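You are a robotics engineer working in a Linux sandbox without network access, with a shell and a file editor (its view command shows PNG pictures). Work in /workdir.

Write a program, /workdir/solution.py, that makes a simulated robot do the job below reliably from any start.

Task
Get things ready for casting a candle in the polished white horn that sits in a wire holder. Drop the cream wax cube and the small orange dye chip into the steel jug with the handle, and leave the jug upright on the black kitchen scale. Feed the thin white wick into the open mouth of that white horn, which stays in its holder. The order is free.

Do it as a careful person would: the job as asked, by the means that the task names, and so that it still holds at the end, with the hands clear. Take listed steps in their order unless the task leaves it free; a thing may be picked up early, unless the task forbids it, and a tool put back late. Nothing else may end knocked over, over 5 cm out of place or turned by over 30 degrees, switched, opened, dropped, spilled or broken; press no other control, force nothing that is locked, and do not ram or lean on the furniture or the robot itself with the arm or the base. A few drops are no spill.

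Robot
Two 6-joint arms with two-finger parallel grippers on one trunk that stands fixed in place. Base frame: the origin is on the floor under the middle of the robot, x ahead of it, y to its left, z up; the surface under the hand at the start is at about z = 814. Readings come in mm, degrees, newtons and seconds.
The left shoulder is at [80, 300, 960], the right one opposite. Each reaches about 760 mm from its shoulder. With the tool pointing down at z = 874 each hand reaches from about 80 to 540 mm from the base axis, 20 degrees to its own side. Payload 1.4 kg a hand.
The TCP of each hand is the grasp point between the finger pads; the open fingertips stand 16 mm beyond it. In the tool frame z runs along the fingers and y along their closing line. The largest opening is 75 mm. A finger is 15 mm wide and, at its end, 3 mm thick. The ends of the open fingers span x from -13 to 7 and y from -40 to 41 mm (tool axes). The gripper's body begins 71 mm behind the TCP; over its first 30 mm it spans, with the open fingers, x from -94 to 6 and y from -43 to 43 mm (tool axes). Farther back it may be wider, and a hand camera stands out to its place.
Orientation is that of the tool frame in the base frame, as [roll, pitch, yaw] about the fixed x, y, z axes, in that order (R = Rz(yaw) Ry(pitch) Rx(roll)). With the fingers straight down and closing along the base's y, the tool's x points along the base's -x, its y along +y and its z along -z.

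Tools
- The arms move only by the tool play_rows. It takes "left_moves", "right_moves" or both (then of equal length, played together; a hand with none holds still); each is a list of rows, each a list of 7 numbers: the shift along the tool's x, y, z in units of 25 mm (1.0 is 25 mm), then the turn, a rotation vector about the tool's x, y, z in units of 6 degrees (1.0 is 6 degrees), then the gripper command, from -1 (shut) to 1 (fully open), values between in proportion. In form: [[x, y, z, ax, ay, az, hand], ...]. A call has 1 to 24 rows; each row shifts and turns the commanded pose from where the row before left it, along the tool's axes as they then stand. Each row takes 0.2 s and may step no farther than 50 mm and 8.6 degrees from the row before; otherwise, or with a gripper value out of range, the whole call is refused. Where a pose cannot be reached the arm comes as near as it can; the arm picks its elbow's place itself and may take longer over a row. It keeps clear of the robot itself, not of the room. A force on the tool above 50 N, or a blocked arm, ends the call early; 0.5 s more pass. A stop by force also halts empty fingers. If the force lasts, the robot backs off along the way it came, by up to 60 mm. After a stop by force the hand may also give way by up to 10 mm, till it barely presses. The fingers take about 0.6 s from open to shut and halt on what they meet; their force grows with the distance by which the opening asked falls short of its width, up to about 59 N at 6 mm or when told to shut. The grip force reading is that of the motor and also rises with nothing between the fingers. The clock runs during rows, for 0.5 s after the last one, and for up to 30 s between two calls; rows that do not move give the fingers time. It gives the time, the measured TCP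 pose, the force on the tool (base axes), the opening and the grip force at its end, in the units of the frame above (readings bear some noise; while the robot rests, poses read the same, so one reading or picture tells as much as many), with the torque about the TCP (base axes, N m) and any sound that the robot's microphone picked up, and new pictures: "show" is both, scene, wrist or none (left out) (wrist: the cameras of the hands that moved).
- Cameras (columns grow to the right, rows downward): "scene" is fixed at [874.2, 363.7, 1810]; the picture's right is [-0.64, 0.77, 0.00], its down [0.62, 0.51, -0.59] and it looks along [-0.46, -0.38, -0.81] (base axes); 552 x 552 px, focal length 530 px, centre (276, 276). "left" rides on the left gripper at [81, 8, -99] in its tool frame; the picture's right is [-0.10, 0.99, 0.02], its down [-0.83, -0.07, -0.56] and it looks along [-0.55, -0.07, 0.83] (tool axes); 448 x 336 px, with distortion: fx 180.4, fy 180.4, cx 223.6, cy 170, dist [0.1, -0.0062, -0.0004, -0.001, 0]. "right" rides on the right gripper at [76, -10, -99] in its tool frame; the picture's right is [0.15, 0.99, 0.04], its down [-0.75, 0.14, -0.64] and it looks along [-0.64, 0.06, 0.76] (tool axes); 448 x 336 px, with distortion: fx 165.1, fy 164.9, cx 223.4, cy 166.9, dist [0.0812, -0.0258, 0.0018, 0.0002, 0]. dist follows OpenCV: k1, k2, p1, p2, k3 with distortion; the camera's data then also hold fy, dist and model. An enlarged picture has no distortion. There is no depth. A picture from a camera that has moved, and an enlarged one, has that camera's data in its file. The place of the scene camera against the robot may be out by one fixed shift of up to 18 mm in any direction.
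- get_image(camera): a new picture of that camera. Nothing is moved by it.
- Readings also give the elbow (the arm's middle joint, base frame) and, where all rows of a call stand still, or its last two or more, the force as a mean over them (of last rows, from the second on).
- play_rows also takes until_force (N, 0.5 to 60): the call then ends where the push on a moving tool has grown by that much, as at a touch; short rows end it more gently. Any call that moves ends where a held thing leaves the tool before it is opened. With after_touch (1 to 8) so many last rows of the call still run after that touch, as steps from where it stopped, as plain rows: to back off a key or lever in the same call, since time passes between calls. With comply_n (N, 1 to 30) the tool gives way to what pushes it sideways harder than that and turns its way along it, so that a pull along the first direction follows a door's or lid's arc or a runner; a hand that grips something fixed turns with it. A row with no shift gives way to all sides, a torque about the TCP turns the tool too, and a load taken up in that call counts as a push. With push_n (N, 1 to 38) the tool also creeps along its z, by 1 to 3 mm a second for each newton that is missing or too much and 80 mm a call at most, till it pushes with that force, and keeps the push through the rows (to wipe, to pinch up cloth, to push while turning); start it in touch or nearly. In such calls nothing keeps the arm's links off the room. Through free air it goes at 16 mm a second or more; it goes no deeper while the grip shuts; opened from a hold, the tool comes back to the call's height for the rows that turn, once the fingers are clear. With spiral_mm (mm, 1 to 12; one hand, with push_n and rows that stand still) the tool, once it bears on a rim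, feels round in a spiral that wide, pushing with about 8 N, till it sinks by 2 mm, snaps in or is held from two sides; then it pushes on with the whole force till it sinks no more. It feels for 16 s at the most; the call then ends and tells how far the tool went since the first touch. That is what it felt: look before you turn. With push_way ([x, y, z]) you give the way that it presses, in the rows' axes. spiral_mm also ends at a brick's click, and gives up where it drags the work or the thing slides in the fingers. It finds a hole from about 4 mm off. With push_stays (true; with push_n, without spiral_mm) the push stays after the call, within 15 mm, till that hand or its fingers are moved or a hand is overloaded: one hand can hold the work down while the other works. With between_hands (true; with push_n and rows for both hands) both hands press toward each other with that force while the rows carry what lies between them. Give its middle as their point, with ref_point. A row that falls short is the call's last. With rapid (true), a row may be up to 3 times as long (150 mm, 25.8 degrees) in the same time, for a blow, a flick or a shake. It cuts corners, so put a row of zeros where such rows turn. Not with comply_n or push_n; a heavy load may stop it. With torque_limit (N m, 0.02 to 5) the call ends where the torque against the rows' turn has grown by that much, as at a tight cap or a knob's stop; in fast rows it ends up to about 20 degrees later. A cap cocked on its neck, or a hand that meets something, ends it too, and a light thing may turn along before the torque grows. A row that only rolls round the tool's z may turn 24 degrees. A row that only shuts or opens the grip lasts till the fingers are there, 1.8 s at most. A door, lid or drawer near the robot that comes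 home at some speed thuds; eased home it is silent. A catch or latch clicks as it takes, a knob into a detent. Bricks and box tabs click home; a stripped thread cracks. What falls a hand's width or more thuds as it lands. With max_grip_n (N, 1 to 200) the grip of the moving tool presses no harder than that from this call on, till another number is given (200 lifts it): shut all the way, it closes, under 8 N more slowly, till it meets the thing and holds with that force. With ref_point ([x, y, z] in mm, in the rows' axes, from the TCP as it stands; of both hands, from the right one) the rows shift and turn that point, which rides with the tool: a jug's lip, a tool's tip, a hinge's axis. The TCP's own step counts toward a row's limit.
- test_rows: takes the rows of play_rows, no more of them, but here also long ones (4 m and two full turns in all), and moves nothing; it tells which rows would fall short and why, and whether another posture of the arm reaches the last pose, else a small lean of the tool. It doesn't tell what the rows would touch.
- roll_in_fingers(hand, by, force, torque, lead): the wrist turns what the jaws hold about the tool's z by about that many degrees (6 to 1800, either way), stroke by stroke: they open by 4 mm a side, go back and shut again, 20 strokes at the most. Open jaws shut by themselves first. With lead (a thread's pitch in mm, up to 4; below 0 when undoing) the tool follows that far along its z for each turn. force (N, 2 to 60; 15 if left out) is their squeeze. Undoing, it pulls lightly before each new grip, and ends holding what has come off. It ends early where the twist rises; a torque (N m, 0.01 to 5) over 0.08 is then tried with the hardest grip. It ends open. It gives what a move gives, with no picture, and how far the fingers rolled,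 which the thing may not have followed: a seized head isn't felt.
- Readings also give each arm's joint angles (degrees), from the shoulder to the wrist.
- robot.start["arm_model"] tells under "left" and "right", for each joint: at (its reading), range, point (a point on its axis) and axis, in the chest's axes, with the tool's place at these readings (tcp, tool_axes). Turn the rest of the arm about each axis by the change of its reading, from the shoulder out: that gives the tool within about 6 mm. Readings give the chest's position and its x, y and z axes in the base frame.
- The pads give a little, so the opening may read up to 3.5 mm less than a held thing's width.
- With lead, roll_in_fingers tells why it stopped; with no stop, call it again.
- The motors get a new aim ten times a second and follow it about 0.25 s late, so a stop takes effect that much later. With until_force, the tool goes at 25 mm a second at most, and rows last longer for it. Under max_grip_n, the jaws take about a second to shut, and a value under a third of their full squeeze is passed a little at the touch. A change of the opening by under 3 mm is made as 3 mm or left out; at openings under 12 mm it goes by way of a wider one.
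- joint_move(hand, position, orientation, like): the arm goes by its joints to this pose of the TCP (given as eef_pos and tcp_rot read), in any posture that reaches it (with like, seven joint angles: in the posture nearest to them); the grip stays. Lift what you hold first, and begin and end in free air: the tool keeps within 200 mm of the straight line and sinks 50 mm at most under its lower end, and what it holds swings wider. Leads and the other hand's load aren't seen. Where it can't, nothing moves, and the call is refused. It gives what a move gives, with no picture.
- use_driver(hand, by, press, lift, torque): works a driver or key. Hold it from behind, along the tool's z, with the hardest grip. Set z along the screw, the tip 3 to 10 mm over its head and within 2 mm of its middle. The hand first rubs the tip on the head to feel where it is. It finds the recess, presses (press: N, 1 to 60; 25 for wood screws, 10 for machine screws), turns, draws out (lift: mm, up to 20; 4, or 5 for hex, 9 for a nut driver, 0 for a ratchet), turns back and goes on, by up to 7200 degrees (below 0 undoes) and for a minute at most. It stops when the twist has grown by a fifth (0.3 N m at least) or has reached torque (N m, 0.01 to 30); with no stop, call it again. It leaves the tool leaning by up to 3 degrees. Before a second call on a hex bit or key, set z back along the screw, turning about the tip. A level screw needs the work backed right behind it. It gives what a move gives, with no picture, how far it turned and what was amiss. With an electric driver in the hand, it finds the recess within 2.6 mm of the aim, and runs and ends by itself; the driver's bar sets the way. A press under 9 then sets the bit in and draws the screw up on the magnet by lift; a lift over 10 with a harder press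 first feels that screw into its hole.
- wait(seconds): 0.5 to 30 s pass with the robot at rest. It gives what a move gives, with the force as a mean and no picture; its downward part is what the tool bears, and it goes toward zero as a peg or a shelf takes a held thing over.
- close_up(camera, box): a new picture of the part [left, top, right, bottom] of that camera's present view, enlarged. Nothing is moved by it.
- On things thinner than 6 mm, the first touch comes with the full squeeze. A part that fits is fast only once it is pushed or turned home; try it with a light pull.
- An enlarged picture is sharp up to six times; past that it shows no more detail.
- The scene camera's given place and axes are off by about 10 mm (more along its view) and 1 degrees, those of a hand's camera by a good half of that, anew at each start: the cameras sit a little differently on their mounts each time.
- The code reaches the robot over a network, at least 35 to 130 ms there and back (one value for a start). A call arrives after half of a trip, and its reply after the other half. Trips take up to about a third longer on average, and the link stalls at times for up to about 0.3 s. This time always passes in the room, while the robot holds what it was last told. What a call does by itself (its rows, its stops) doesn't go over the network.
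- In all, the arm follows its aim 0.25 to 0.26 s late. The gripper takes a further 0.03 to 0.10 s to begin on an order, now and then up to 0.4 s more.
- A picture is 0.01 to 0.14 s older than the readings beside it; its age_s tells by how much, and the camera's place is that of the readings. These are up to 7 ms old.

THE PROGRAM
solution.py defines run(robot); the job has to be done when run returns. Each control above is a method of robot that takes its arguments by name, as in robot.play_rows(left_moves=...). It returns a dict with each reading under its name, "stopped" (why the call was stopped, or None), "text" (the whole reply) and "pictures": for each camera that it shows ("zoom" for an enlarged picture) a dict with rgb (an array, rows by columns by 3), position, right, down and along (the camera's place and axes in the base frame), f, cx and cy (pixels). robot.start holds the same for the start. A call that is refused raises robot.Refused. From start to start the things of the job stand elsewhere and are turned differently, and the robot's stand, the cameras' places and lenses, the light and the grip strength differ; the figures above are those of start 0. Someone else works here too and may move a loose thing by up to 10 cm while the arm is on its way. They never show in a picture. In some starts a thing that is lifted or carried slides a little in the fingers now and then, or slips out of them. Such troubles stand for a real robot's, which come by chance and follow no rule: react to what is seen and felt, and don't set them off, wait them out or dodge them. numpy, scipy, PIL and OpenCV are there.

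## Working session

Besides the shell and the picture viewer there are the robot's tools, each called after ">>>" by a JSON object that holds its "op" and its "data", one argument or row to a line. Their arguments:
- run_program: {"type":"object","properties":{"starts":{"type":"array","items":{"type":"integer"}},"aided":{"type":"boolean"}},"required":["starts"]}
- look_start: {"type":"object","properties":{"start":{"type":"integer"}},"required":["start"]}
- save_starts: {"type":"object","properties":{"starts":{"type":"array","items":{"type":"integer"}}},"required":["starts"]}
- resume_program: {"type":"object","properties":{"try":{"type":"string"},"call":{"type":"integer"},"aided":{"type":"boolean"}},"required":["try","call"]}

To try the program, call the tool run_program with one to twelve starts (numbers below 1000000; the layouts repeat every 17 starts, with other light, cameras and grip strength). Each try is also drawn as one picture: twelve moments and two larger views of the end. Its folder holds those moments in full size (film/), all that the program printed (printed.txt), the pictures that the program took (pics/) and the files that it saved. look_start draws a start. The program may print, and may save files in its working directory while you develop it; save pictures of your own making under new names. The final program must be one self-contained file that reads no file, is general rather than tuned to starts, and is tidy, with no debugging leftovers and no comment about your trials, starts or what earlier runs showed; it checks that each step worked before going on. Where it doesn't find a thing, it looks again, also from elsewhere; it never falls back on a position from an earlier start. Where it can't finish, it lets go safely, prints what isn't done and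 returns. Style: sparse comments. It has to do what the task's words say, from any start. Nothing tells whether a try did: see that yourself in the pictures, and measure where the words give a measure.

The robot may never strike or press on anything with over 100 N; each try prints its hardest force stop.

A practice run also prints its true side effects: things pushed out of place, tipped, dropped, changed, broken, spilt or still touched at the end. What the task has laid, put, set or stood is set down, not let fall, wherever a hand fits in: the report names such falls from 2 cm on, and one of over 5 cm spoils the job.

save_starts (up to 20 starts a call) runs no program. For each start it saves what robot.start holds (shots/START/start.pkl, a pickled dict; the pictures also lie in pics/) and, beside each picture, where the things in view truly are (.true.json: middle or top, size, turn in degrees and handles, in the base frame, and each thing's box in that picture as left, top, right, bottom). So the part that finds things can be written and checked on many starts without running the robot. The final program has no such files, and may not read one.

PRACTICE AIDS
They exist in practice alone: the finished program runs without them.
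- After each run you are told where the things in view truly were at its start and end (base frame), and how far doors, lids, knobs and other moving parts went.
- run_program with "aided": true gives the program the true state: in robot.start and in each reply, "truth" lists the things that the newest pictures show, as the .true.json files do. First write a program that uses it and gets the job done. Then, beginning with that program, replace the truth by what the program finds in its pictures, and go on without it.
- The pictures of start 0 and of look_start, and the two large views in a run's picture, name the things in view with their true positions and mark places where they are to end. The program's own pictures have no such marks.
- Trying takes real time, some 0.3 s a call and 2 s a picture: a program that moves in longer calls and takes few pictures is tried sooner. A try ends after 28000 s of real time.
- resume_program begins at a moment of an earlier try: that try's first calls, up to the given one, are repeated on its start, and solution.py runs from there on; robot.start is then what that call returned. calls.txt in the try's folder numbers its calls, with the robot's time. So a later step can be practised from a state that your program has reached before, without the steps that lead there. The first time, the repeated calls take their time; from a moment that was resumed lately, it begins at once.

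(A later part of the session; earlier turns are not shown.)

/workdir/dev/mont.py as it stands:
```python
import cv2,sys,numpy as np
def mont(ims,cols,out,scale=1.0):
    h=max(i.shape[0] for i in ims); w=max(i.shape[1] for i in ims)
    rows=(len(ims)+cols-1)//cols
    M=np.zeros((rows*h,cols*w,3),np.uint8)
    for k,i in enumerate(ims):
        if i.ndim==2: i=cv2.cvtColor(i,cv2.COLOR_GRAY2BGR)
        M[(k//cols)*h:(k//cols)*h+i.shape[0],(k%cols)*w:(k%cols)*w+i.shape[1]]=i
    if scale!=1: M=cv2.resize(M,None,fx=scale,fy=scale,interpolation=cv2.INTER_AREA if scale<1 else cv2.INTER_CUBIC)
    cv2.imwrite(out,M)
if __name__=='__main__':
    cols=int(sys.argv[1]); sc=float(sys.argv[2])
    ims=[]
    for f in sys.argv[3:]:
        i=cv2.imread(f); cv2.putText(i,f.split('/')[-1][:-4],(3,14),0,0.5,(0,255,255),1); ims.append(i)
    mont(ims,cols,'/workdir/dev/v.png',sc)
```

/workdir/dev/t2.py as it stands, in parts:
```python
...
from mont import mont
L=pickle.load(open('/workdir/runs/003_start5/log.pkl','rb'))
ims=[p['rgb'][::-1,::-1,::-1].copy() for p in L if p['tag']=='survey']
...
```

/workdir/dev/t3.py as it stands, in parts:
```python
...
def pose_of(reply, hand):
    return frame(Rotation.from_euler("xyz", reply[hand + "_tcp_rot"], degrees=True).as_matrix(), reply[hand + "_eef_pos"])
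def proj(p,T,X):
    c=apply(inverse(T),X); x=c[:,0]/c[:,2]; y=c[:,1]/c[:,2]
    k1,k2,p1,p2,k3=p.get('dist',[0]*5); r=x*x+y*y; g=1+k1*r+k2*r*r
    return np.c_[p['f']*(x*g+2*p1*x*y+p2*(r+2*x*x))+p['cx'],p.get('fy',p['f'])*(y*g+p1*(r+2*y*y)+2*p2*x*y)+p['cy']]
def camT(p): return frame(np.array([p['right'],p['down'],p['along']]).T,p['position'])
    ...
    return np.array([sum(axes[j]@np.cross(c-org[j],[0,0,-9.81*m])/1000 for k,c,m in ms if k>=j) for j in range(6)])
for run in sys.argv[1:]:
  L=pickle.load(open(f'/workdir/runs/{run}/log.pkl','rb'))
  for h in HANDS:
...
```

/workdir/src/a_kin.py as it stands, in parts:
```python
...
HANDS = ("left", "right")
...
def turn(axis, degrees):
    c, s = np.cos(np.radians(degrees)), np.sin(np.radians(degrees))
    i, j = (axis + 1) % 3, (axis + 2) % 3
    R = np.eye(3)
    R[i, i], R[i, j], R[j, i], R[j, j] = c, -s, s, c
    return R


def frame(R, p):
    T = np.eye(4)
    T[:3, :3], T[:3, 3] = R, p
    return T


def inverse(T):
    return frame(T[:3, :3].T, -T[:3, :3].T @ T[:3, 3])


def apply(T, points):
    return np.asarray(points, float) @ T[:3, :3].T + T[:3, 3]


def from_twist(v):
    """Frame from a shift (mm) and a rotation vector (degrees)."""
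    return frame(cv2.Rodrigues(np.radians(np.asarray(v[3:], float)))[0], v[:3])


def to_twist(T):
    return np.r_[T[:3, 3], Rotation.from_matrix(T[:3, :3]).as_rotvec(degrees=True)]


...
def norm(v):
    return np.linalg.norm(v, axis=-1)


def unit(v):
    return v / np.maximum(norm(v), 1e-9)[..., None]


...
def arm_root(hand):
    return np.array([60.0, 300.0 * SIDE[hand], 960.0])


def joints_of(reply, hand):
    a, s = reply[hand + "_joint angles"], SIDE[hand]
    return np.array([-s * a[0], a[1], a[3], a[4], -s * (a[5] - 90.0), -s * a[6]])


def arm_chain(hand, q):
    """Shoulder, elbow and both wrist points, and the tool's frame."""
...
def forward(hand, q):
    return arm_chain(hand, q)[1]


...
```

```bash
cd /workdir && cat > dev/t4.py <<'E'
exec(open('/workdir/dev/t3.py').read().split('for run in')[0])
sys.path.insert(0,'/workdir/dev')
from mont import mont
ims=[]
for run,h in [('003_start5','left'),('003_start0','right')]:
  L=pickle.load(open(f'/workdir/runs/{run}/log.pkl','rb'))
  for op in (75,0):
    P=[p for p in L if p['cam']==h and not p['box'] and abs(p['now'][h+'_opening']-op)<2]
    p=P[0]; im=np.mean([x['rgb'] for x in P],0)
    im=(255*(im/255)**0.6).astype(np.uint8)[...,::-1].copy()
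    C=inverse(pose_of(p['now'],h))@camT(p)
    y,z=np.meshgrid(np.arange(-110,110,.33333),np.arange(30,-130,-.33333))
    uv=proj(p,C,np.c_[np.full(y.size,7),y.ravel(),z.ravel()]).reshape(*y.shape,2).astype(np.float32)
    o=cv2.remap(im,uv,None,cv2.INTER_CUBIC)
    for v in range(-100,101,20): cv2.line(o,((v+110)*3,0),((v+110)*3,480),(0,200,0) if v==0 else (200,100,0),1); cv2.putText(o,str(v),((v+110)*3,12),0,.4,(0,0,255))
    for v in range(20,-130,-20): cv2.line(o,(0,(30-v)*3),(660,(30-v)*3),(0,200,0) if v==0 else (200,100,0),1); cv2.putText(o,str(v),(0,(30-v)*3),0,.4,(0,0,255))
    ims.append(o)
mont(ims,2,'/workdir/dev/v.png')
E
python3 dev/t4.py
```

```text
(no output)
```

View /workdir/dev/v.png

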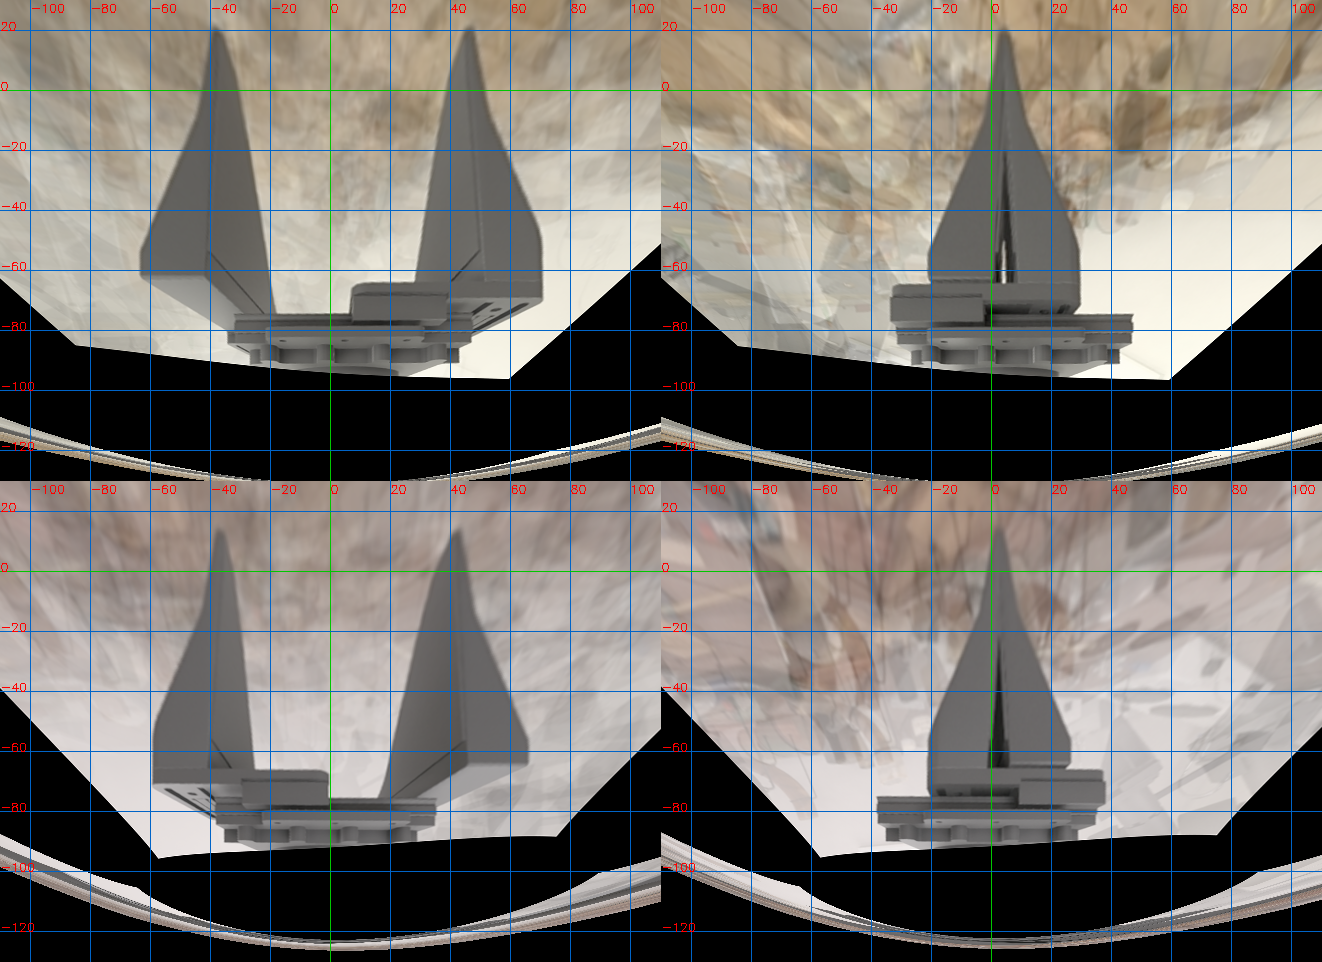

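```bash
cd /workdir && cat > src/b_view.py <<'E'


def pose_of(reply, hand):
    R = Rotation.from_euler("xyz", reply[hand + "_tcp_rot"], degrees=True).as_matrix()
    return frame(R, reply[hand + "_eef_pos"])


# Sections of one finger in the tool's axes: z, thickness, lowest x.
FINGER = np.array([[16.0, 3.0, -7.0], [-8.0, 5.5, -22.0], [-50.0, 23.0, -62.0], [-71.0, 24.0, -82.0]])
FINGER_FACE, FINGER_TIP = 7.0, 16.0


def gripper_hulls(opening):
    hulls = []
    for s in (1, -1):
        rings = [[(x, s * (opening / 2 + y), z) for x in (FINGER_FACE, back) for y in (0, thick)]
                 for z, thick, back in FINGER]
        hulls += [np.array(a + b) for a, b in zip(rings, rings[1:])]
    wide = max(opening / 2 + 26, 42)
    hulls.append(np.array([(x, y, z) for x in (FINGER_FACE, -94) for y in (-wide, wide) for z in (-64, -125)]))
    return hulls


# ---------------------------------------------------------------- pictures

class View:
    """A picture with its lens; T is the camera's frame in the room."""

    def __init__(self, picture, camera, reply):
        self.rgb = np.ascontiguousarray(picture["rgb"], np.uint8)
        self.size = np.array(self.rgb.shape[1::-1])
        self.f = np.array([picture["f"], picture.get("fy") or picture["f"]], float)
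        self.c = np.array([picture["cx"], picture["cy"]], float) - 0.5
        dist = picture.get("dist")
        self.dist = np.zeros(5) if dist is None else np.r_[dist, np.zeros(5)][:5]
        axes = np.array([picture["right"], picture["down"], picture["along"]], float).T
        self.given = frame(Rotation.from_matrix(axes).as_matrix(), picture["position"])
        self.T = self.given
        self.camera = camera
        self.joints = {h: joints_of(reply, h) for h in HANDS}
        self.opening = {h: reply[h + "_opening"] for h in HANDS}
        self.free = np.ones(self.rgb.shape[:2], np.uint8)
        self.tone = np.log(cv2.cvtColor(self.rgb, cv2.COLOR_RGB2GRAY).astype(np.float32) + 25.0)

    @property
    def eye(self):
        return self.T[:3, 3]

    def lens(self, local):
        xy = local[..., :2] / np.maximum(local[..., 2:], 1.0)
        if self.dist.any():
            k1, k2, p1, p2, k3 = self.dist
            x, y = xy[..., 0], xy[..., 1]
            r = np.minimum(x * x + y * y, 2.8)
            g = 1 + r * (k1 + r * (k2 + r * k3)) + np.clip(2 * (p1 * y + p2 * x), -0.1, 0.1)
            xy = np.stack([x * g + p2 * r, y * g + p1 * r], -1)
        return xy * self.f + self.c

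    def project(self, points):
        return self.lens((np.asarray(points, float) - self.eye) @ self.T[:3, :3])

    def local_rays(self, uv):
        uv = np.asarray(uv, float)
        ray = np.concatenate([(uv - self.c) / self.f, np.ones(uv.shape[:-1] + (1,))], -1)
        for _ in range(8 if self.dist.any() else 0):
            ray[..., :2] -= 0.9 * (self.lens(ray) - uv) / self.f
        return unit(ray)

    def rays(self, uv):
        return self.local_rays(uv) @ self.T[:3, :3].T

    def on_plane(self, uv, z):
        d = self.rays(uv)
        return self.eye + d * ((z - self.eye[2]) / np.minimum(d[..., 2], -1e-3))[..., None]

    def pixel_mm(self, points):
        return np.maximum((np.asarray(points) - self.eye) @ self.T[:3, 2], 1.0) / self.f[0]

    def sees(self, points):
        return sample(self.free, self.project(points), cv2.INTER_NEAREST) > 0

    def hide(self, local, margin):
        local = local[local[:, 2] > 10]
        if len(local) > 2:
            hull = cv2.convexHull(np.clip(self.lens(local), -9000, 9000).round().astype(np.int32))
            cv2.fillConvexPoly(self.free, hull, 0)
            cv2.polylines(self.free, [hull], True, 0, int(2 * margin * self.f[0]) + 1)


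def sample(image, uv, how=cv2.INTER_LINEAR):
    flat = np.clip(uv, -30000, 30000).reshape(-1, 2).astype(np.float32)
    n = len(flat)
    grid = np.concatenate([flat, np.zeros((256 - n % 256, 2), np.float32)]).reshape(-1, 256, 2)
    out = cv2.remap(image, grid, None, how)
    return out.reshape((-1,) + image.shape[2:])[:n].reshape(uv.shape[:-1] + image.shape[2:])


def blur(image, sigma):
    return cv2.GaussianBlur(image, (0, 0), sigma)


def disc(radius):
    n = 2 * max(int(round(radius)), 1) + 1
    return cv2.getStructuringElement(cv2.MORPH_ELLIPSE, (n, n))


class Grid:
    """A level raster: rows run along x, columns along y."""

    def __init__(self, low, high, step):
        self.low, self.step = np.array(low[:2], float), step
        self.xy = np.stack(np.meshgrid(np.arange(low[0], high[0], step), np.arange(low[1], high[1], step),
                                       indexing="ij"), -1).astype(float)
        self.shape = self.xy.shape[:2]

    def points(self, z):
        return np.dstack([self.xy, np.full(self.shape, z)])

    def place(self, col_row, z):
        xy = self.low + self.step * np.asarray(col_row, float)[..., ::-1]
        return np.concatenate([xy, np.full(xy.shape[:-1] + (1,), z)], -1)

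    def cell(self, points):
        return ((np.asarray(points)[..., :2] - self.low) / self.step)[..., ::-1]

    def lay(self, view, image, z, slope=0.25):
        """The image as it would lie on the plane at z, and where that is seen."""
        points = self.points(z)
        uv = np.clip(view.project(points), -9000, 9000).astype(np.float32)
        seen = cv2.remap(view.free, uv, None, cv2.INTER_NEAREST) > 0
        seen &= view.eye[2] - z > slope * norm(self.xy - view.eye[:2])
        return cv2.remap(image, uv, None, cv2.INTER_LINEAR, borderMode=cv2.BORDER_REPLICATE), seen
E
cat > dev/t5.py <<'E'
exec(open('/workdir/src/a_kin.py').read()+open('/workdir/src/b_view.py').read())
import pickle,sys,itertools
sys.path.insert(0,'/workdir/dev')
from mont import mont
L=pickle.load(open(f'/workdir/runs/{sys.argv[1]}/log.pkl','rb'))
z=L[0]['truth'][0]['foot_top_z'][0]
G=Grid((250,-650),(950,550),2.5)
ims=[]
for p in L:
    if p['box']: continue
    v=View(p,p['cam'],p['now'])
    if v.camera!='scene':
        C=inverse(pose_of(p['now'],v.camera))@v.T
        for hh in gripper_hulls(v.opening[v.camera]): v.hide(apply(inverse(C),hh),0.05)
    o,s=G.lay(v,v.rgb,z); o=(o*s[...,None])[...,::-1].copy()
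    for t in p['truth']:
        if t['name'] in('dye chip','slotted wick bar','tabbed wick','dye tray'): cv2.circle(o,tuple(G.cell(t['centre']).round().astype(int)),2,(0,255,0),-1)
    ims.append(o[::-1,::-1].copy())
mont([ims[i] for i in (3,4,5,9,10,15,16,23,24)],3,'/workdir/dev/v.png')
E
python3 dev/t5.py 003_start0
```

```text
(no output)
```

View /workdir/dev/v.png

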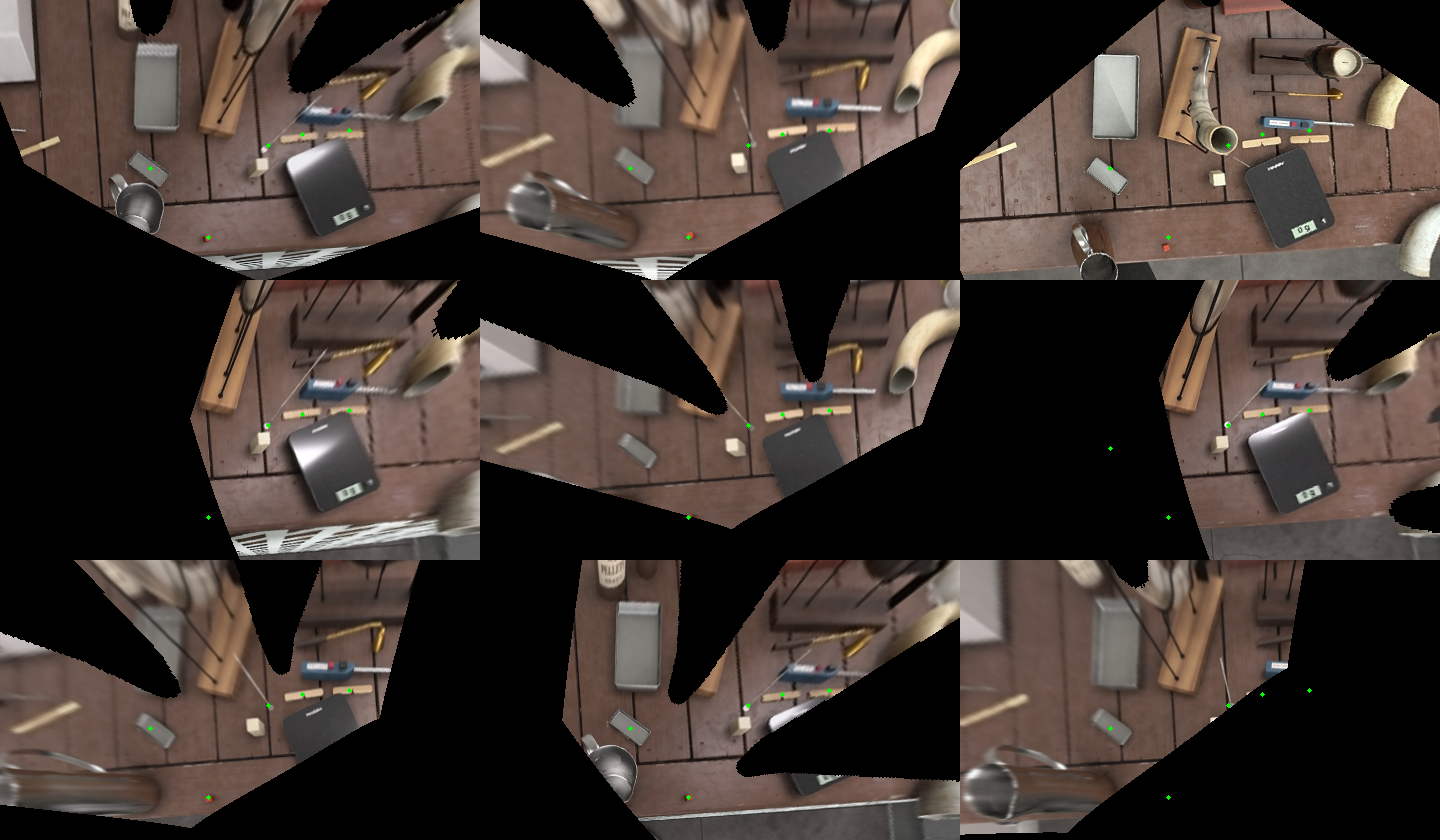

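```bash
cd /workdir && cat > dev/t6.py <<'E'
exec(open('/workdir/src/a_kin.py').read()+open('/workdir/src/b_view.py').read())
import pickle,sys,itertools,time
np.set_printoptions(precision=2,suppress=True,linewidth=200)
sys.path.insert(0,'/workdir/dev')
from mont import mont

class Sheet:
    def __init__(s,view,grid,z,half):
        s.view,s.grid,s.z,s.half=view,grid,z,half
        t,seen=grid.lay(view,view.tone,z,0.4)
        s.im=np.clip(blur(t,1.0)-blur(t,5.0),-0.25,0.25)
        s.ok=cv2.erode(seen.astype(np.uint8),np.ones((2*half+1,)*2,np.uint8),borderValue=0)
        s.corner=cv2.cornerMinEigenVal(s.im,half+1)*s.ok
        peak=(s.corner==cv2.dilate(s.corner,disc(half*0.7)))&(s.corner>2e-5)
        s.pts=np.argwhere(peak); s.pts=s.pts[np.argsort(-s.corner[peak])][:200]
def match(a,b,reach,least=0.7):
    h=a.half; out=[]
    for r,c in a.pts:
        if not b.ok[r,c]: continue
        r0,c0=max(r-h-reach,0),max(c-h-reach,0)
        win=b.im[r0:r+h+reach+1,c0:c+h+reach+1]
        S=cv2.matchTemplate(win,a.im[r-h:r+h+1,c-h:c+h+1],cv2.TM_CCOEFF_NORMED)
        _,best,_,(j,i)=cv2.minMaxLoc(S)
        if best<least or not(0<i<S.shape[0]-1 and 0<j<S.shape[1]-1) or not b.ok[r0+i+h,c0+j+h]: continue
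        g=np.array([S[i,j+1]-S[i,j-1],S[i+1,j]-S[i-1,j]])/2
        x=(S[i+1,j+1]+S[i-1,j-1]-S[i+1,j-1]-S[i-1,j+1])/4
        H=-np.array([[S[i,j+1]+S[i,j-1]-2*best,x],[x,S[i+1,j]+S[i-1,j]-2*best]])
        w=np.linalg.eigvalsh(H)
        if w[0]<0.01: continue
        d=np.linalg.solve(H,g)
        if abs(d).max()>1.2: continue
        out.append([c,r,c0+j+h+d[0],r0+i+h+d[1]])
    return np.array(out).reshape(-1,4)
def resid(Ta,Tb,ra,rb,z):
    da=ra@Ta[:3,:3].T; db=rb@Tb[:3,:3].T
    X=Ta[:3,3]+da*((z-Ta[2,3])/da[:,2])[:,None]
    Y=Tb[:3,3]+db*((z-Tb[2,3])/db[:,2])[:,None]
    return ((X-Y)[:,:2]/(norm(X-Ta[:3,3])+norm(Y-Tb[:3,3]))[:,None]*1000)
def torques(h,q):
    pts,T=arm_chain(h,q)
    R=turn(2,q[0]);R4=R@turn(1,q[1]+q[2]+q[3])
    axes=[R[:,2],R[:,1],R[:,1],R[:,1],R4[:,0],T[:3,2]]
    org=[arm_root(h),pts[0],pts[1],pts[2],pts[3],pts[3]]
    ms=[(1,(pts[0]+pts[1])/2,1.2),(2,(pts[1]+pts[2])/2,0.9),(3,(pts[2]+pts[3])/2,0.5),(5,pts[3]+T[:3,2]*60,1.0)]
    return np.array([sum(axes[j]@np.cross(c-org[j],[0,0,-9.81*m])/1000 for k,c,m in ms if k>=j) for j in range(6)])
for run in sys.argv[1:]:
    L=pickle.load(open(f'/workdir/runs/{run}/log.pkl','rb'))
    z=L[0]['truth'][0]['foot_top_z'][0]
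    V=[]
    for p in L:
        if p['box'] or (p['cam']=='scene' and any(v.camera=='scene' for v in V)): continue
        v=View(p,p['cam'],p['now'])
        if v.camera!='scene':
            v.C=inverse(pose_of(p['now'],v.camera))@v.T
            for hh in gripper_hulls(v.opening[v.camera]): v.hide(apply(inverse(v.C),hh),0.05)
        V.append(v)
    n=len(V); x=np.zeros((n,6))
    for step,half,reach,sig in [(3.5,10,16,4),(2,10,7,1.5),(1.5,11,4,0.8)]:
        t0=time.time()
        G=Grid((280,-700),(900,600),step)
        S=[Sheet(v,G,z,half) for v in V]
        M=[]
        for i,j in itertools.combinations(range(n),2):
            m=match(S[i],S[j],reach)
            if len(m)>=6 and reach>10:
                A,inl=cv2.estimateAffine2D(m[:,:2].copy(),m[:,2:].copy(),ransacReprojThreshold=2); m=m[inl.ravel()>0]
            if len(m)<6: continue
            M.append((i,j,unit(apply(inverse(V[i].T),G.place(m[:,:2],z))),unit(apply(inverse(V[j].T),G.place(m[:,2:],z)))))
        t1=time.time()
        for it in range(8):
            W=np.tile([1/10]*3+[1/2]*3,n)**2
            H=np.diag(W); g=W*x.ravel()
            Ts=[[v.given@from_twist(x[k]+d) for d in np.vstack([np.zeros(6),np.eye(6)*1e-3])] for k,v in enumerate(V)]
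            allr=[]
            for i,j,ra,rb in M:
                r=resid(Ts[i][0],Ts[j][0],ra,rb,z); allr.append(norm(r))
                J=np.array([(resid(T,Ts[j][0],ra,rb,z)-r).ravel() for T in Ts[i][1:]]+[(resid(Ts[i][0],T,ra,rb,z)-r).ravel() for T in Ts[j][1:]]).T/1e-3
                w=np.repeat(1/(1+(norm(r)/sig)**2)**2,2)/sig**2
                ix=np.r_[6*i:6*i+6,6*j:6*j+6]
                H[np.ix_(ix,ix)]+=J.T@(J*w[:,None]); g[ix]+=J.T@(w*r.ravel())
            x-=np.linalg.solve(H,g).reshape(n,6)
        for k,v in enumerate(V): v.T=v.given@from_twist(x[k])
        allr=np.concatenate(allr); print(step,len(M),len(allr),np.percentile(allr,[25,50,75,90]),round(t1-t0,1),round(time.time()-t1,1))
    cnt=np.zeros(n)
    for i,j,ra,rb in M: cnt[i]+=len(ra);cnt[j]+=len(ra)
    D=[(v.camera,v.joints[v.camera],torques(v.camera,v.joints[v.camera]),inverse(forward(v.camera,v.joints[v.camera]))@v.given,v.T,cnt[k],x[k]) for k,v in enumerate(V) if v.camera!='scene']
    pickle.dump((z,D),open(f'/workdir/dev/ba_{run}.pkl','wb'))
    for h in HANDS:
        X=np.array([d[6] for d in D if d[0]==h and d[5]>150]); print(h,len(X),X.mean(0),X.std(0))
E
python3 dev/t6.py 003_start0 003_start5 003_start9
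cat > dev/t7.py <<'E'
exec(open('/workdir/src/a_kin.py').read())
import pickle,sys
np.set_printoptions(precision=2,suppress=True,linewidth=200)
for run in sys.argv[1:]:
    z,D=pickle.load(open(f'/workdir/dev/ba_{run}.pkl','rb'))
    D=[d for d in D if d[5]>200]
    def res(p):
        o=[]
        for h,q,tau,C,T,c,_ in D:
            a=p[4:22] if h=='left' else p[22:]
            Tm=forward(h,q+a[:6]+a[12:]*tau)@C@from_twist(a[6:12])
            c0=np.array([500,0,z])
            Tw=frame(turn(2,p[2])@T[:3,:3],c0+turn(2,p[2])@(T[:3,3]-c0)*(1+p[3]/100)+[p[0],p[1],0])
            o.append(to_twist(inverse(Tm)@Tw))
        return np.array(o)
    sg=np.r_[[20,20,3,3],np.tile([2]*6+[4]*3+[.6]*3+[.5]*6,2)]
    r=least_squares(lambda p:np.r_[(res(p)/[1,1,1,.2,.2,.2]).ravel(),p/sg],np.zeros(40),loss='soft_l1')
    print(run,r.x[:4]);print(r.x[4:].reshape(6,6));print('rms',res(r.x).std(0),len(D))
E
python3 dev/t7.py 003_start0 003_start5 003_start9
```

```text
3.5 424 4496 [0.88 1.64 3.19 5.75] 1.1 1.1
2 676 18639 [0.79 1.81 4.08 7.35] 10.6 1.9
1.5 656 18256 [0.53 1.11 2.32 3.84] 12.5 1.9
left 19 [-2.18  1.21 -2.2  -0.22 -0.17 -0.26] [1.49 0.86 2.03 0.22 0.24 0.27]
right 19 [-0.07 -2.52  2.03 -0.1   1.06  0.87] [1.76 1.   2.4  0.58 0.14 0.27]
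3.5 304 4268 [0.73 1.32 2.29 3.87] 1.0 0.8
2 354 16041 [0.66 1.34 2.92 5.59] 13.1 1.1
1.5 354 16039 [0.57 1.15 2.21 3.57] 15.6 1.1
left 19 [-2.78  0.82  0.34  4.95  0.01  0.08] [3.55 2.76 5.22 0.63 0.7  1.52]
right 19 [ 0.55 -3.09  0.67 -0.3  -0.05  2.69] [2.61 2.85 2.69 0.3  0.26 0.21]
3.5 256 3464 [ 1.94  5.87 16.78 33.08] 1.1 0.7
2 355 10219 [ 1.25  3.17  7.63 12.17] 13.0 1.0
1.5 300 7294 [0.64 1.34 2.63 4.21] 14.7 0.9
left 16 [ 1.47  0.83 -0.    0.31  0.12  1.32] [6.76 5.5  5.1  0.75 0.42 0.75]
right 19 [ 0.09  0.65 -1.24  0.42  0.54  1.05] [3.17 1.83 2.19 0.37 0.24 0.18]
003_start0 [ 1.79 -3.27  0.33  0.03]
[[-0.42 -0.47 -0.41 -0.66 -0.39 -0.84]
 [-2.21  1.27 -0.31  0.4  -0.34 -0.19]
 [-0.    0.02  0.1   0.24  0.25  0.  ]
 [-1.22 -0.63  0.9  -0.7  -2.67 -1.24]
 [-0.55 -0.68  3.51  0.27 -0.29 -0.37]
 [ 0.    0.01 -0.    0.26  0.14  0.  ]]
rms [0.96 1.06 0.61 0.14 0.13 0.16] 38
003_start5 [-15.51   8.53   1.27  -2.87]
[[-0.55 -1.8   6.45  1.02 -1.77 -1.69]
 [-4.77  1.47  8.93  0.78 -0.22 -0.06]
 [ 0.   -0.02 -0.4   1.29 -0.17 -0.  ]
 [ 2.13 -2.33  6.76 -3.14 -0.79  2.58]
 [-4.51  1.29  6.01 -0.38  0.05  0.49]
 [-0.   -0.01 -0.27  0.48  0.3   0.  ]]
rms [1.5  2.5  1.29 0.3  0.22 0.28] 38
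003_start9 [11.51 -3.92 -1.46  3.34]
[[ 1.02 -1.7  -1.81  1.36  2.05  3.32]
 [ 5.7   8.67  6.62  0.83  1.37  0.6 ]
 [-0.    0.05  0.3  -0.13  0.18 -0.  ]
 [-1.9   0.43 -2.25  0.74 -1.74  0.27]
 [ 1.43  4.37 -7.43  0.76 -0.29 -0.3 ]
 [-0.    0.03  0.07  0.31  0.17  0.  ]]
rms [1.97 3.77 2.06 0.26 0.31 0.41] 33
```

```bash
cd /workdir && cat > dev/t8.py <<'E'
exec(open('/workdir/dev/t6.py').read().split('for run in sys.argv')[0])
import json
def axes_of(h,q):
    pts,T=arm_chain(h,q)
    R=turn(2,q[0]);R4=R@turn(1,q[1]+q[2]+q[3])
    return np.array([R[:,2],R[:,1],R[:,1],R[:,1],R4[:,0],T[:3,2]]),np.array([arm_root(h),pts[0],pts[1],pts[2],pts[3],pts[3]]),T
def jac(eye,M):
    d=M-eye; n=len(d)
    P=np.zeros((n,2,3)); P[:,0,0]=P[:,1,1]=1; P[:,:,2]=-d[:,:2]/d[:,2:]
    Jr=np.radians(np.cross(d[:,None,:],P))
    return np.concatenate([P,Jr,-P[:,:,2:]],2),(P@P.transpose(0,2,1))*(d*d).sum(1)[:,None,None]
for run in sys.argv[1:]:
    L=pickle.load(open(f'/workdir/runs/{run}/log.pkl','rb'))
    zt=L[0]['truth'][0]['foot_top_z'][0]
    V=[]
    for p in L:
        if p['box'] or (p['cam']=='scene' and any(v.camera=='scene' for v in V)): continue
        v=View(p,p['cam'],p['now'])
        if v.camera!='scene':
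            v.C=inverse(pose_of(p['now'],v.camera))@v.T
            for hh in gripper_hulls(v.opening[v.camera]): v.hide(apply(inverse(v.C),hh),0.05)
            v.q=v.joints[v.camera]; v.tau=torques(v.camera,v.q); v.C=inverse(forward(v.camera,v.q))@v.T
        else: sc=v
        V.append(v)
    anch=[]
    for t in json.load(open(f'/workdir/shots/{run.split("start")[1]}/pics/000_scene.true.json'))['things']:
        if t['name'] in('wax cube','dye chip','slotted wick bar','dye tray','wax tray','kitchen scale') and 'box' in t:
            b=np.array(t['box'])
            if b.min()<=0 or b.max()>=552: continue
            X=np.array(list(itertools.product([-.5,.5],repeat=3)))*t['size']@turn(2,t['yaw']).T+t['centre']
            uv=sc.project(X)
            if abs(np.ptp(uv,axis=0)-(b[2:]-b[:2])).max()<2.5: anch.append((X,(b[:2]+b[2:])/2-0.5))
    def ares(T):
        sc.T,old=T,sc.T
        o=np.concatenate([(sc.project(X).min(0)+sc.project(X).max(0))/2-c for X,c in anch]); sc.T=old; return o
    n=len(V)
    sg=np.r_[30,[15]*3+[1.2]*3,np.tile([2]*6+[4]*3+[.6]*3+[.3]*6,2),np.full(6*n,.25)]
    x=np.zeros(len(sg)); z0=810
    def update():
        for k,v in enumerate(V):
            v.B=np.zeros((7,len(x))); v.B[6,0]=1
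            if v.camera=='scene':
                v.T=v.given@from_twist(x[1:7]); o=1
            else:
                b=7 if v.camera=='left' else 25; a=x[b:b+18]; e=43+6*k
                ax,org,T=axes_of(v.camera,v.q+a[:6]+a[12:]*v.tau+x[e:e+6])
                v.T=T@v.C@from_twist(a[6:12]); o=b+6
                Jq=np.vstack([np.radians(np.cross(ax,v.eye-org)).T,ax.T])
                v.B[:6,b:b+6]=Jq; v.B[:6,b+12:b+18]=Jq*v.tau; v.B[:6,e:e+6]=Jq
            v.B[:3,o:o+3]=v.B[3:6,o+3:o+6]=v.T[:3,:3]
    update()
    for step,half,reach,sigs in [(4,9,22,[40,20,10,10,5,5]),(3,10,10,[10,5,5,3,3]),(2,10,6,[5,3,2,2,1.5]),(1.5,11,4,[2,1.5,1,1,1,1,1,1])]:
        t0=time.time(); z=z0+x[0]
        G=Grid((280,-700),(900,600),step)
        S=[Sheet(v,G,z,half) for v in V]
        M=[]
        for i,j in itertools.combinations(range(n),2):
            m=match(S[i],S[j],reach)
            if len(m)>=6 and reach>8:
                A,inl=cv2.estimateAffine2D(m[:,:2].copy(),m[:,2:].copy(),ransacReprojThreshold=2); m=m[inl.ravel()>0]
            if len(m)<6: continue
            M.append((i,j,unit(apply(inverse(V[i].T),G.place(m[:,:2],z))),unit(apply(inverse(V[j].T),G.place(m[:,2:],z)))))
        t1=time.time()
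        for sig in sigs:
            z=z0+x[0]
            s2=sg.copy()
            if reach>8: s2[43:]=0.03
            H=np.diag(1/s2**2); g=x/s2**2; allr=[]
            for i,j,ra,rb in M:
                a,b=V[i],V[j]
                da=ra@a.T[:3,:3].T; db=rb@b.T[:3,:3].T
                X=a.eye+da*((z-a.eye[2])/da[:,2])[:,None]; Y=b.eye+db*((z-b.eye[2])/db[:,2])[:,None]
                Ja,Ca=jac(a.eye,(X+Y)/2); Jb,Cb=jac(b.eye,(X+Y)/2)
                W=np.linalg.inv((Ca*(170/a.f[0])**2+Cb*(170/b.f[0])**2)*(sig/1000)**2); r=(X-Y)[:,:2]
                m2=np.einsum('ni,nij,nj->n',r,W,r); allr.append(np.sqrt(m2)*sig)
                W*=(0.2/(1+m2/2)**2)[:,None,None]
                J=np.concatenate([Ja,-Jb],2); JW=J.transpose(0,2,1)@W; B=np.vstack([a.B,b.B])
                H+=B.T@(JW@J).sum(0)@B; g+=B.T@np.einsum('nij,nj->i',JW,r)
            if reach<8 and ANCH:
                r=ares(sc.T); J=np.array([(ares(sc.T@from_twist(d))-r)/1e-3 for d in np.eye(6)*1e-3]).T
                H[1:7,1:7]+=J.T@J/.1; g[1:7]+=J.T@r/.1
                H[0,0]+=10; g[0]+=10*(z-zt)
            x-=np.linalg.solve(H,g); update()
        allr=np.concatenate(allr); print(step,len(M),len(allr),np.percentile(allr,[25,50,75,90]),round(z0+x[0]-zt,1),round(t1-t0,1),round(time.time()-t1,1))
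    print(run,'scene',x[1:7],'anchor',ares(sc.T).reshape(-1,2).mean(0),ares(sc.T).reshape(-1,2).std(0)); print(x[7:43].reshape(6,6))
    for h in HANDS:
        E=np.array([x[43+6*k:49+6*k] for k,v in enumerate(V) if v.camera==h]); b=7 if h=='left' else 25
        tc=np.array([(v.T@inverse(v.C@from_twist(x[b+6:b+12])))[:3,3]-forward(h,v.q)[:3,3] for v in V if v.camera==h])
        print(h,'dev',E.std(0),'tcp err',tc.mean(0),tc.std(0))
E
sed -i '2a ANCH=True' dev/t8.py; python3 dev/t8.py 003_start0 003_start5 003_start9
```

```text
4 444 4808 [1.56 2.77 4.7  7.5 ] -0.5 1.1 0.7
3 564 7207 [1.32 2.4  4.13 6.61] 0.1 5.7 0.5
2 672 17839 [0.91 1.84 4.03 7.41] -0.0 10.0 1.0
1.5 659 18157 [0.61 1.21 2.44 4.31] 0.1 11.9 1.5
003_start0 scene [-10.81   5.71   5.98  -0.18  -0.42  -0.31] anchor [ 0.02 -0.06] [0.22 0.1 ]
[[-0.32 -0.56  0.03 -0.8  -0.37 -0.72]
 [-2.38  0.11  0.36  0.41 -0.29 -0.15]
 [ 0.   -0.02  0.07  0.14  0.11  0.  ]
 [-1.1  -0.47  0.51 -0.52 -2.66 -1.14]
 [-0.81 -0.44  3.68  0.28 -0.32 -0.38]
 [ 0.    0.01  0.04  0.11  0.06 -0.  ]]
left dev [0.1  0.06 0.08 0.1  0.09 0.07] tcp err [-0.08 -1.35  2.48] [0.97 0.68 0.59]
right dev [0.14 0.08 0.08 0.07 0.19 0.11] tcp err [-0.6  -0.72 -0.57] [0.68 1.24 1.34]
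4 387 4614 [1.46 2.5  4.3  7.31] -2.9 1.0 0.7
3 645 9849 [1.12 1.97 3.4  5.51] -5.3 6.6 0.6
2 706 23623 [0.92 1.82 3.88 6.95] -0.9 12.5 0.7
1.5 696 22441 [0.66 1.28 2.58 4.62] -0.1 14.3 1.1
003_start5 scene [ -2.23 -43.75   1.93  -1.66   0.03  -0.7 ] anchor [-0.11  0.15] [0.58 0.25]
[[ 0.9   1.11 -0.84  4.07 -1.62 -2.06]
 [-4.73  4.18  7.23  0.72 -0.03  0.12]
 [ 0.   -0.02  0.04  0.2  -0.1   0.  ]
 [ 0.47 -0.22  0.26 -0.68 -1.37  2.87]
 [-4.04 -2.81  3.66 -0.56 -0.44  0.23]
 [ 0.   -0.02 -0.02  0.22  0.02 -0.  ]]
left dev [0.12 0.09 0.1  0.15 0.31 0.23] tcp err [-7.98 12.42 -7.09] [4.21 4.74 2.84]
right dev [0.17 0.06 0.09 0.09 0.24 0.12] tcp err [-2.56  8.3   2.  ] [3.03 1.37 1.23]
4 280 3601 [ 4.32  9.64 21.94 48.65] -17.1 1.0 0.3
3 318 4993 [ 3.    6.77 14.89 23.78] -8.8 6.7 0.4
2 415 8564 [ 1.25  2.98  7.02 11.33] -0.1 11.9 0.4
1.5 356 6727 [0.77 1.52 3.02 5.09] -0.1 14.4 0.6
003_start9 scene [10.17  7.33 -5.42 -1.55  0.22  0.  ] anchor [-0.11  0.14] [0. 0.]
[[-0.07 -2.49  0.33  0.02  1.27  3.77]
 [ 0.26  9.45  5.58  0.58  0.28  0.63]
 [ 0.    0.01  0.15  0.08 -0.05 -0.  ]
 [-0.7  -0.2  -0.77  0.3  -1.65  0.17]
 [ 1.25  4.03 -6.79  0.68 -0.21 -0.24]
 [ 0.    0.02  0.06  0.13  0.1   0.  ]]
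left dev [0.11 0.11 0.1  0.17 0.09 0.11] tcp err [-7.01  1.66  7.92] [1.32 3.22 1.28]
right dev [0.1  0.04 0.04 0.04 0.1  0.07] tcp err [-0.58  0.1   2.44] [0.52 0.93 0.73]
```

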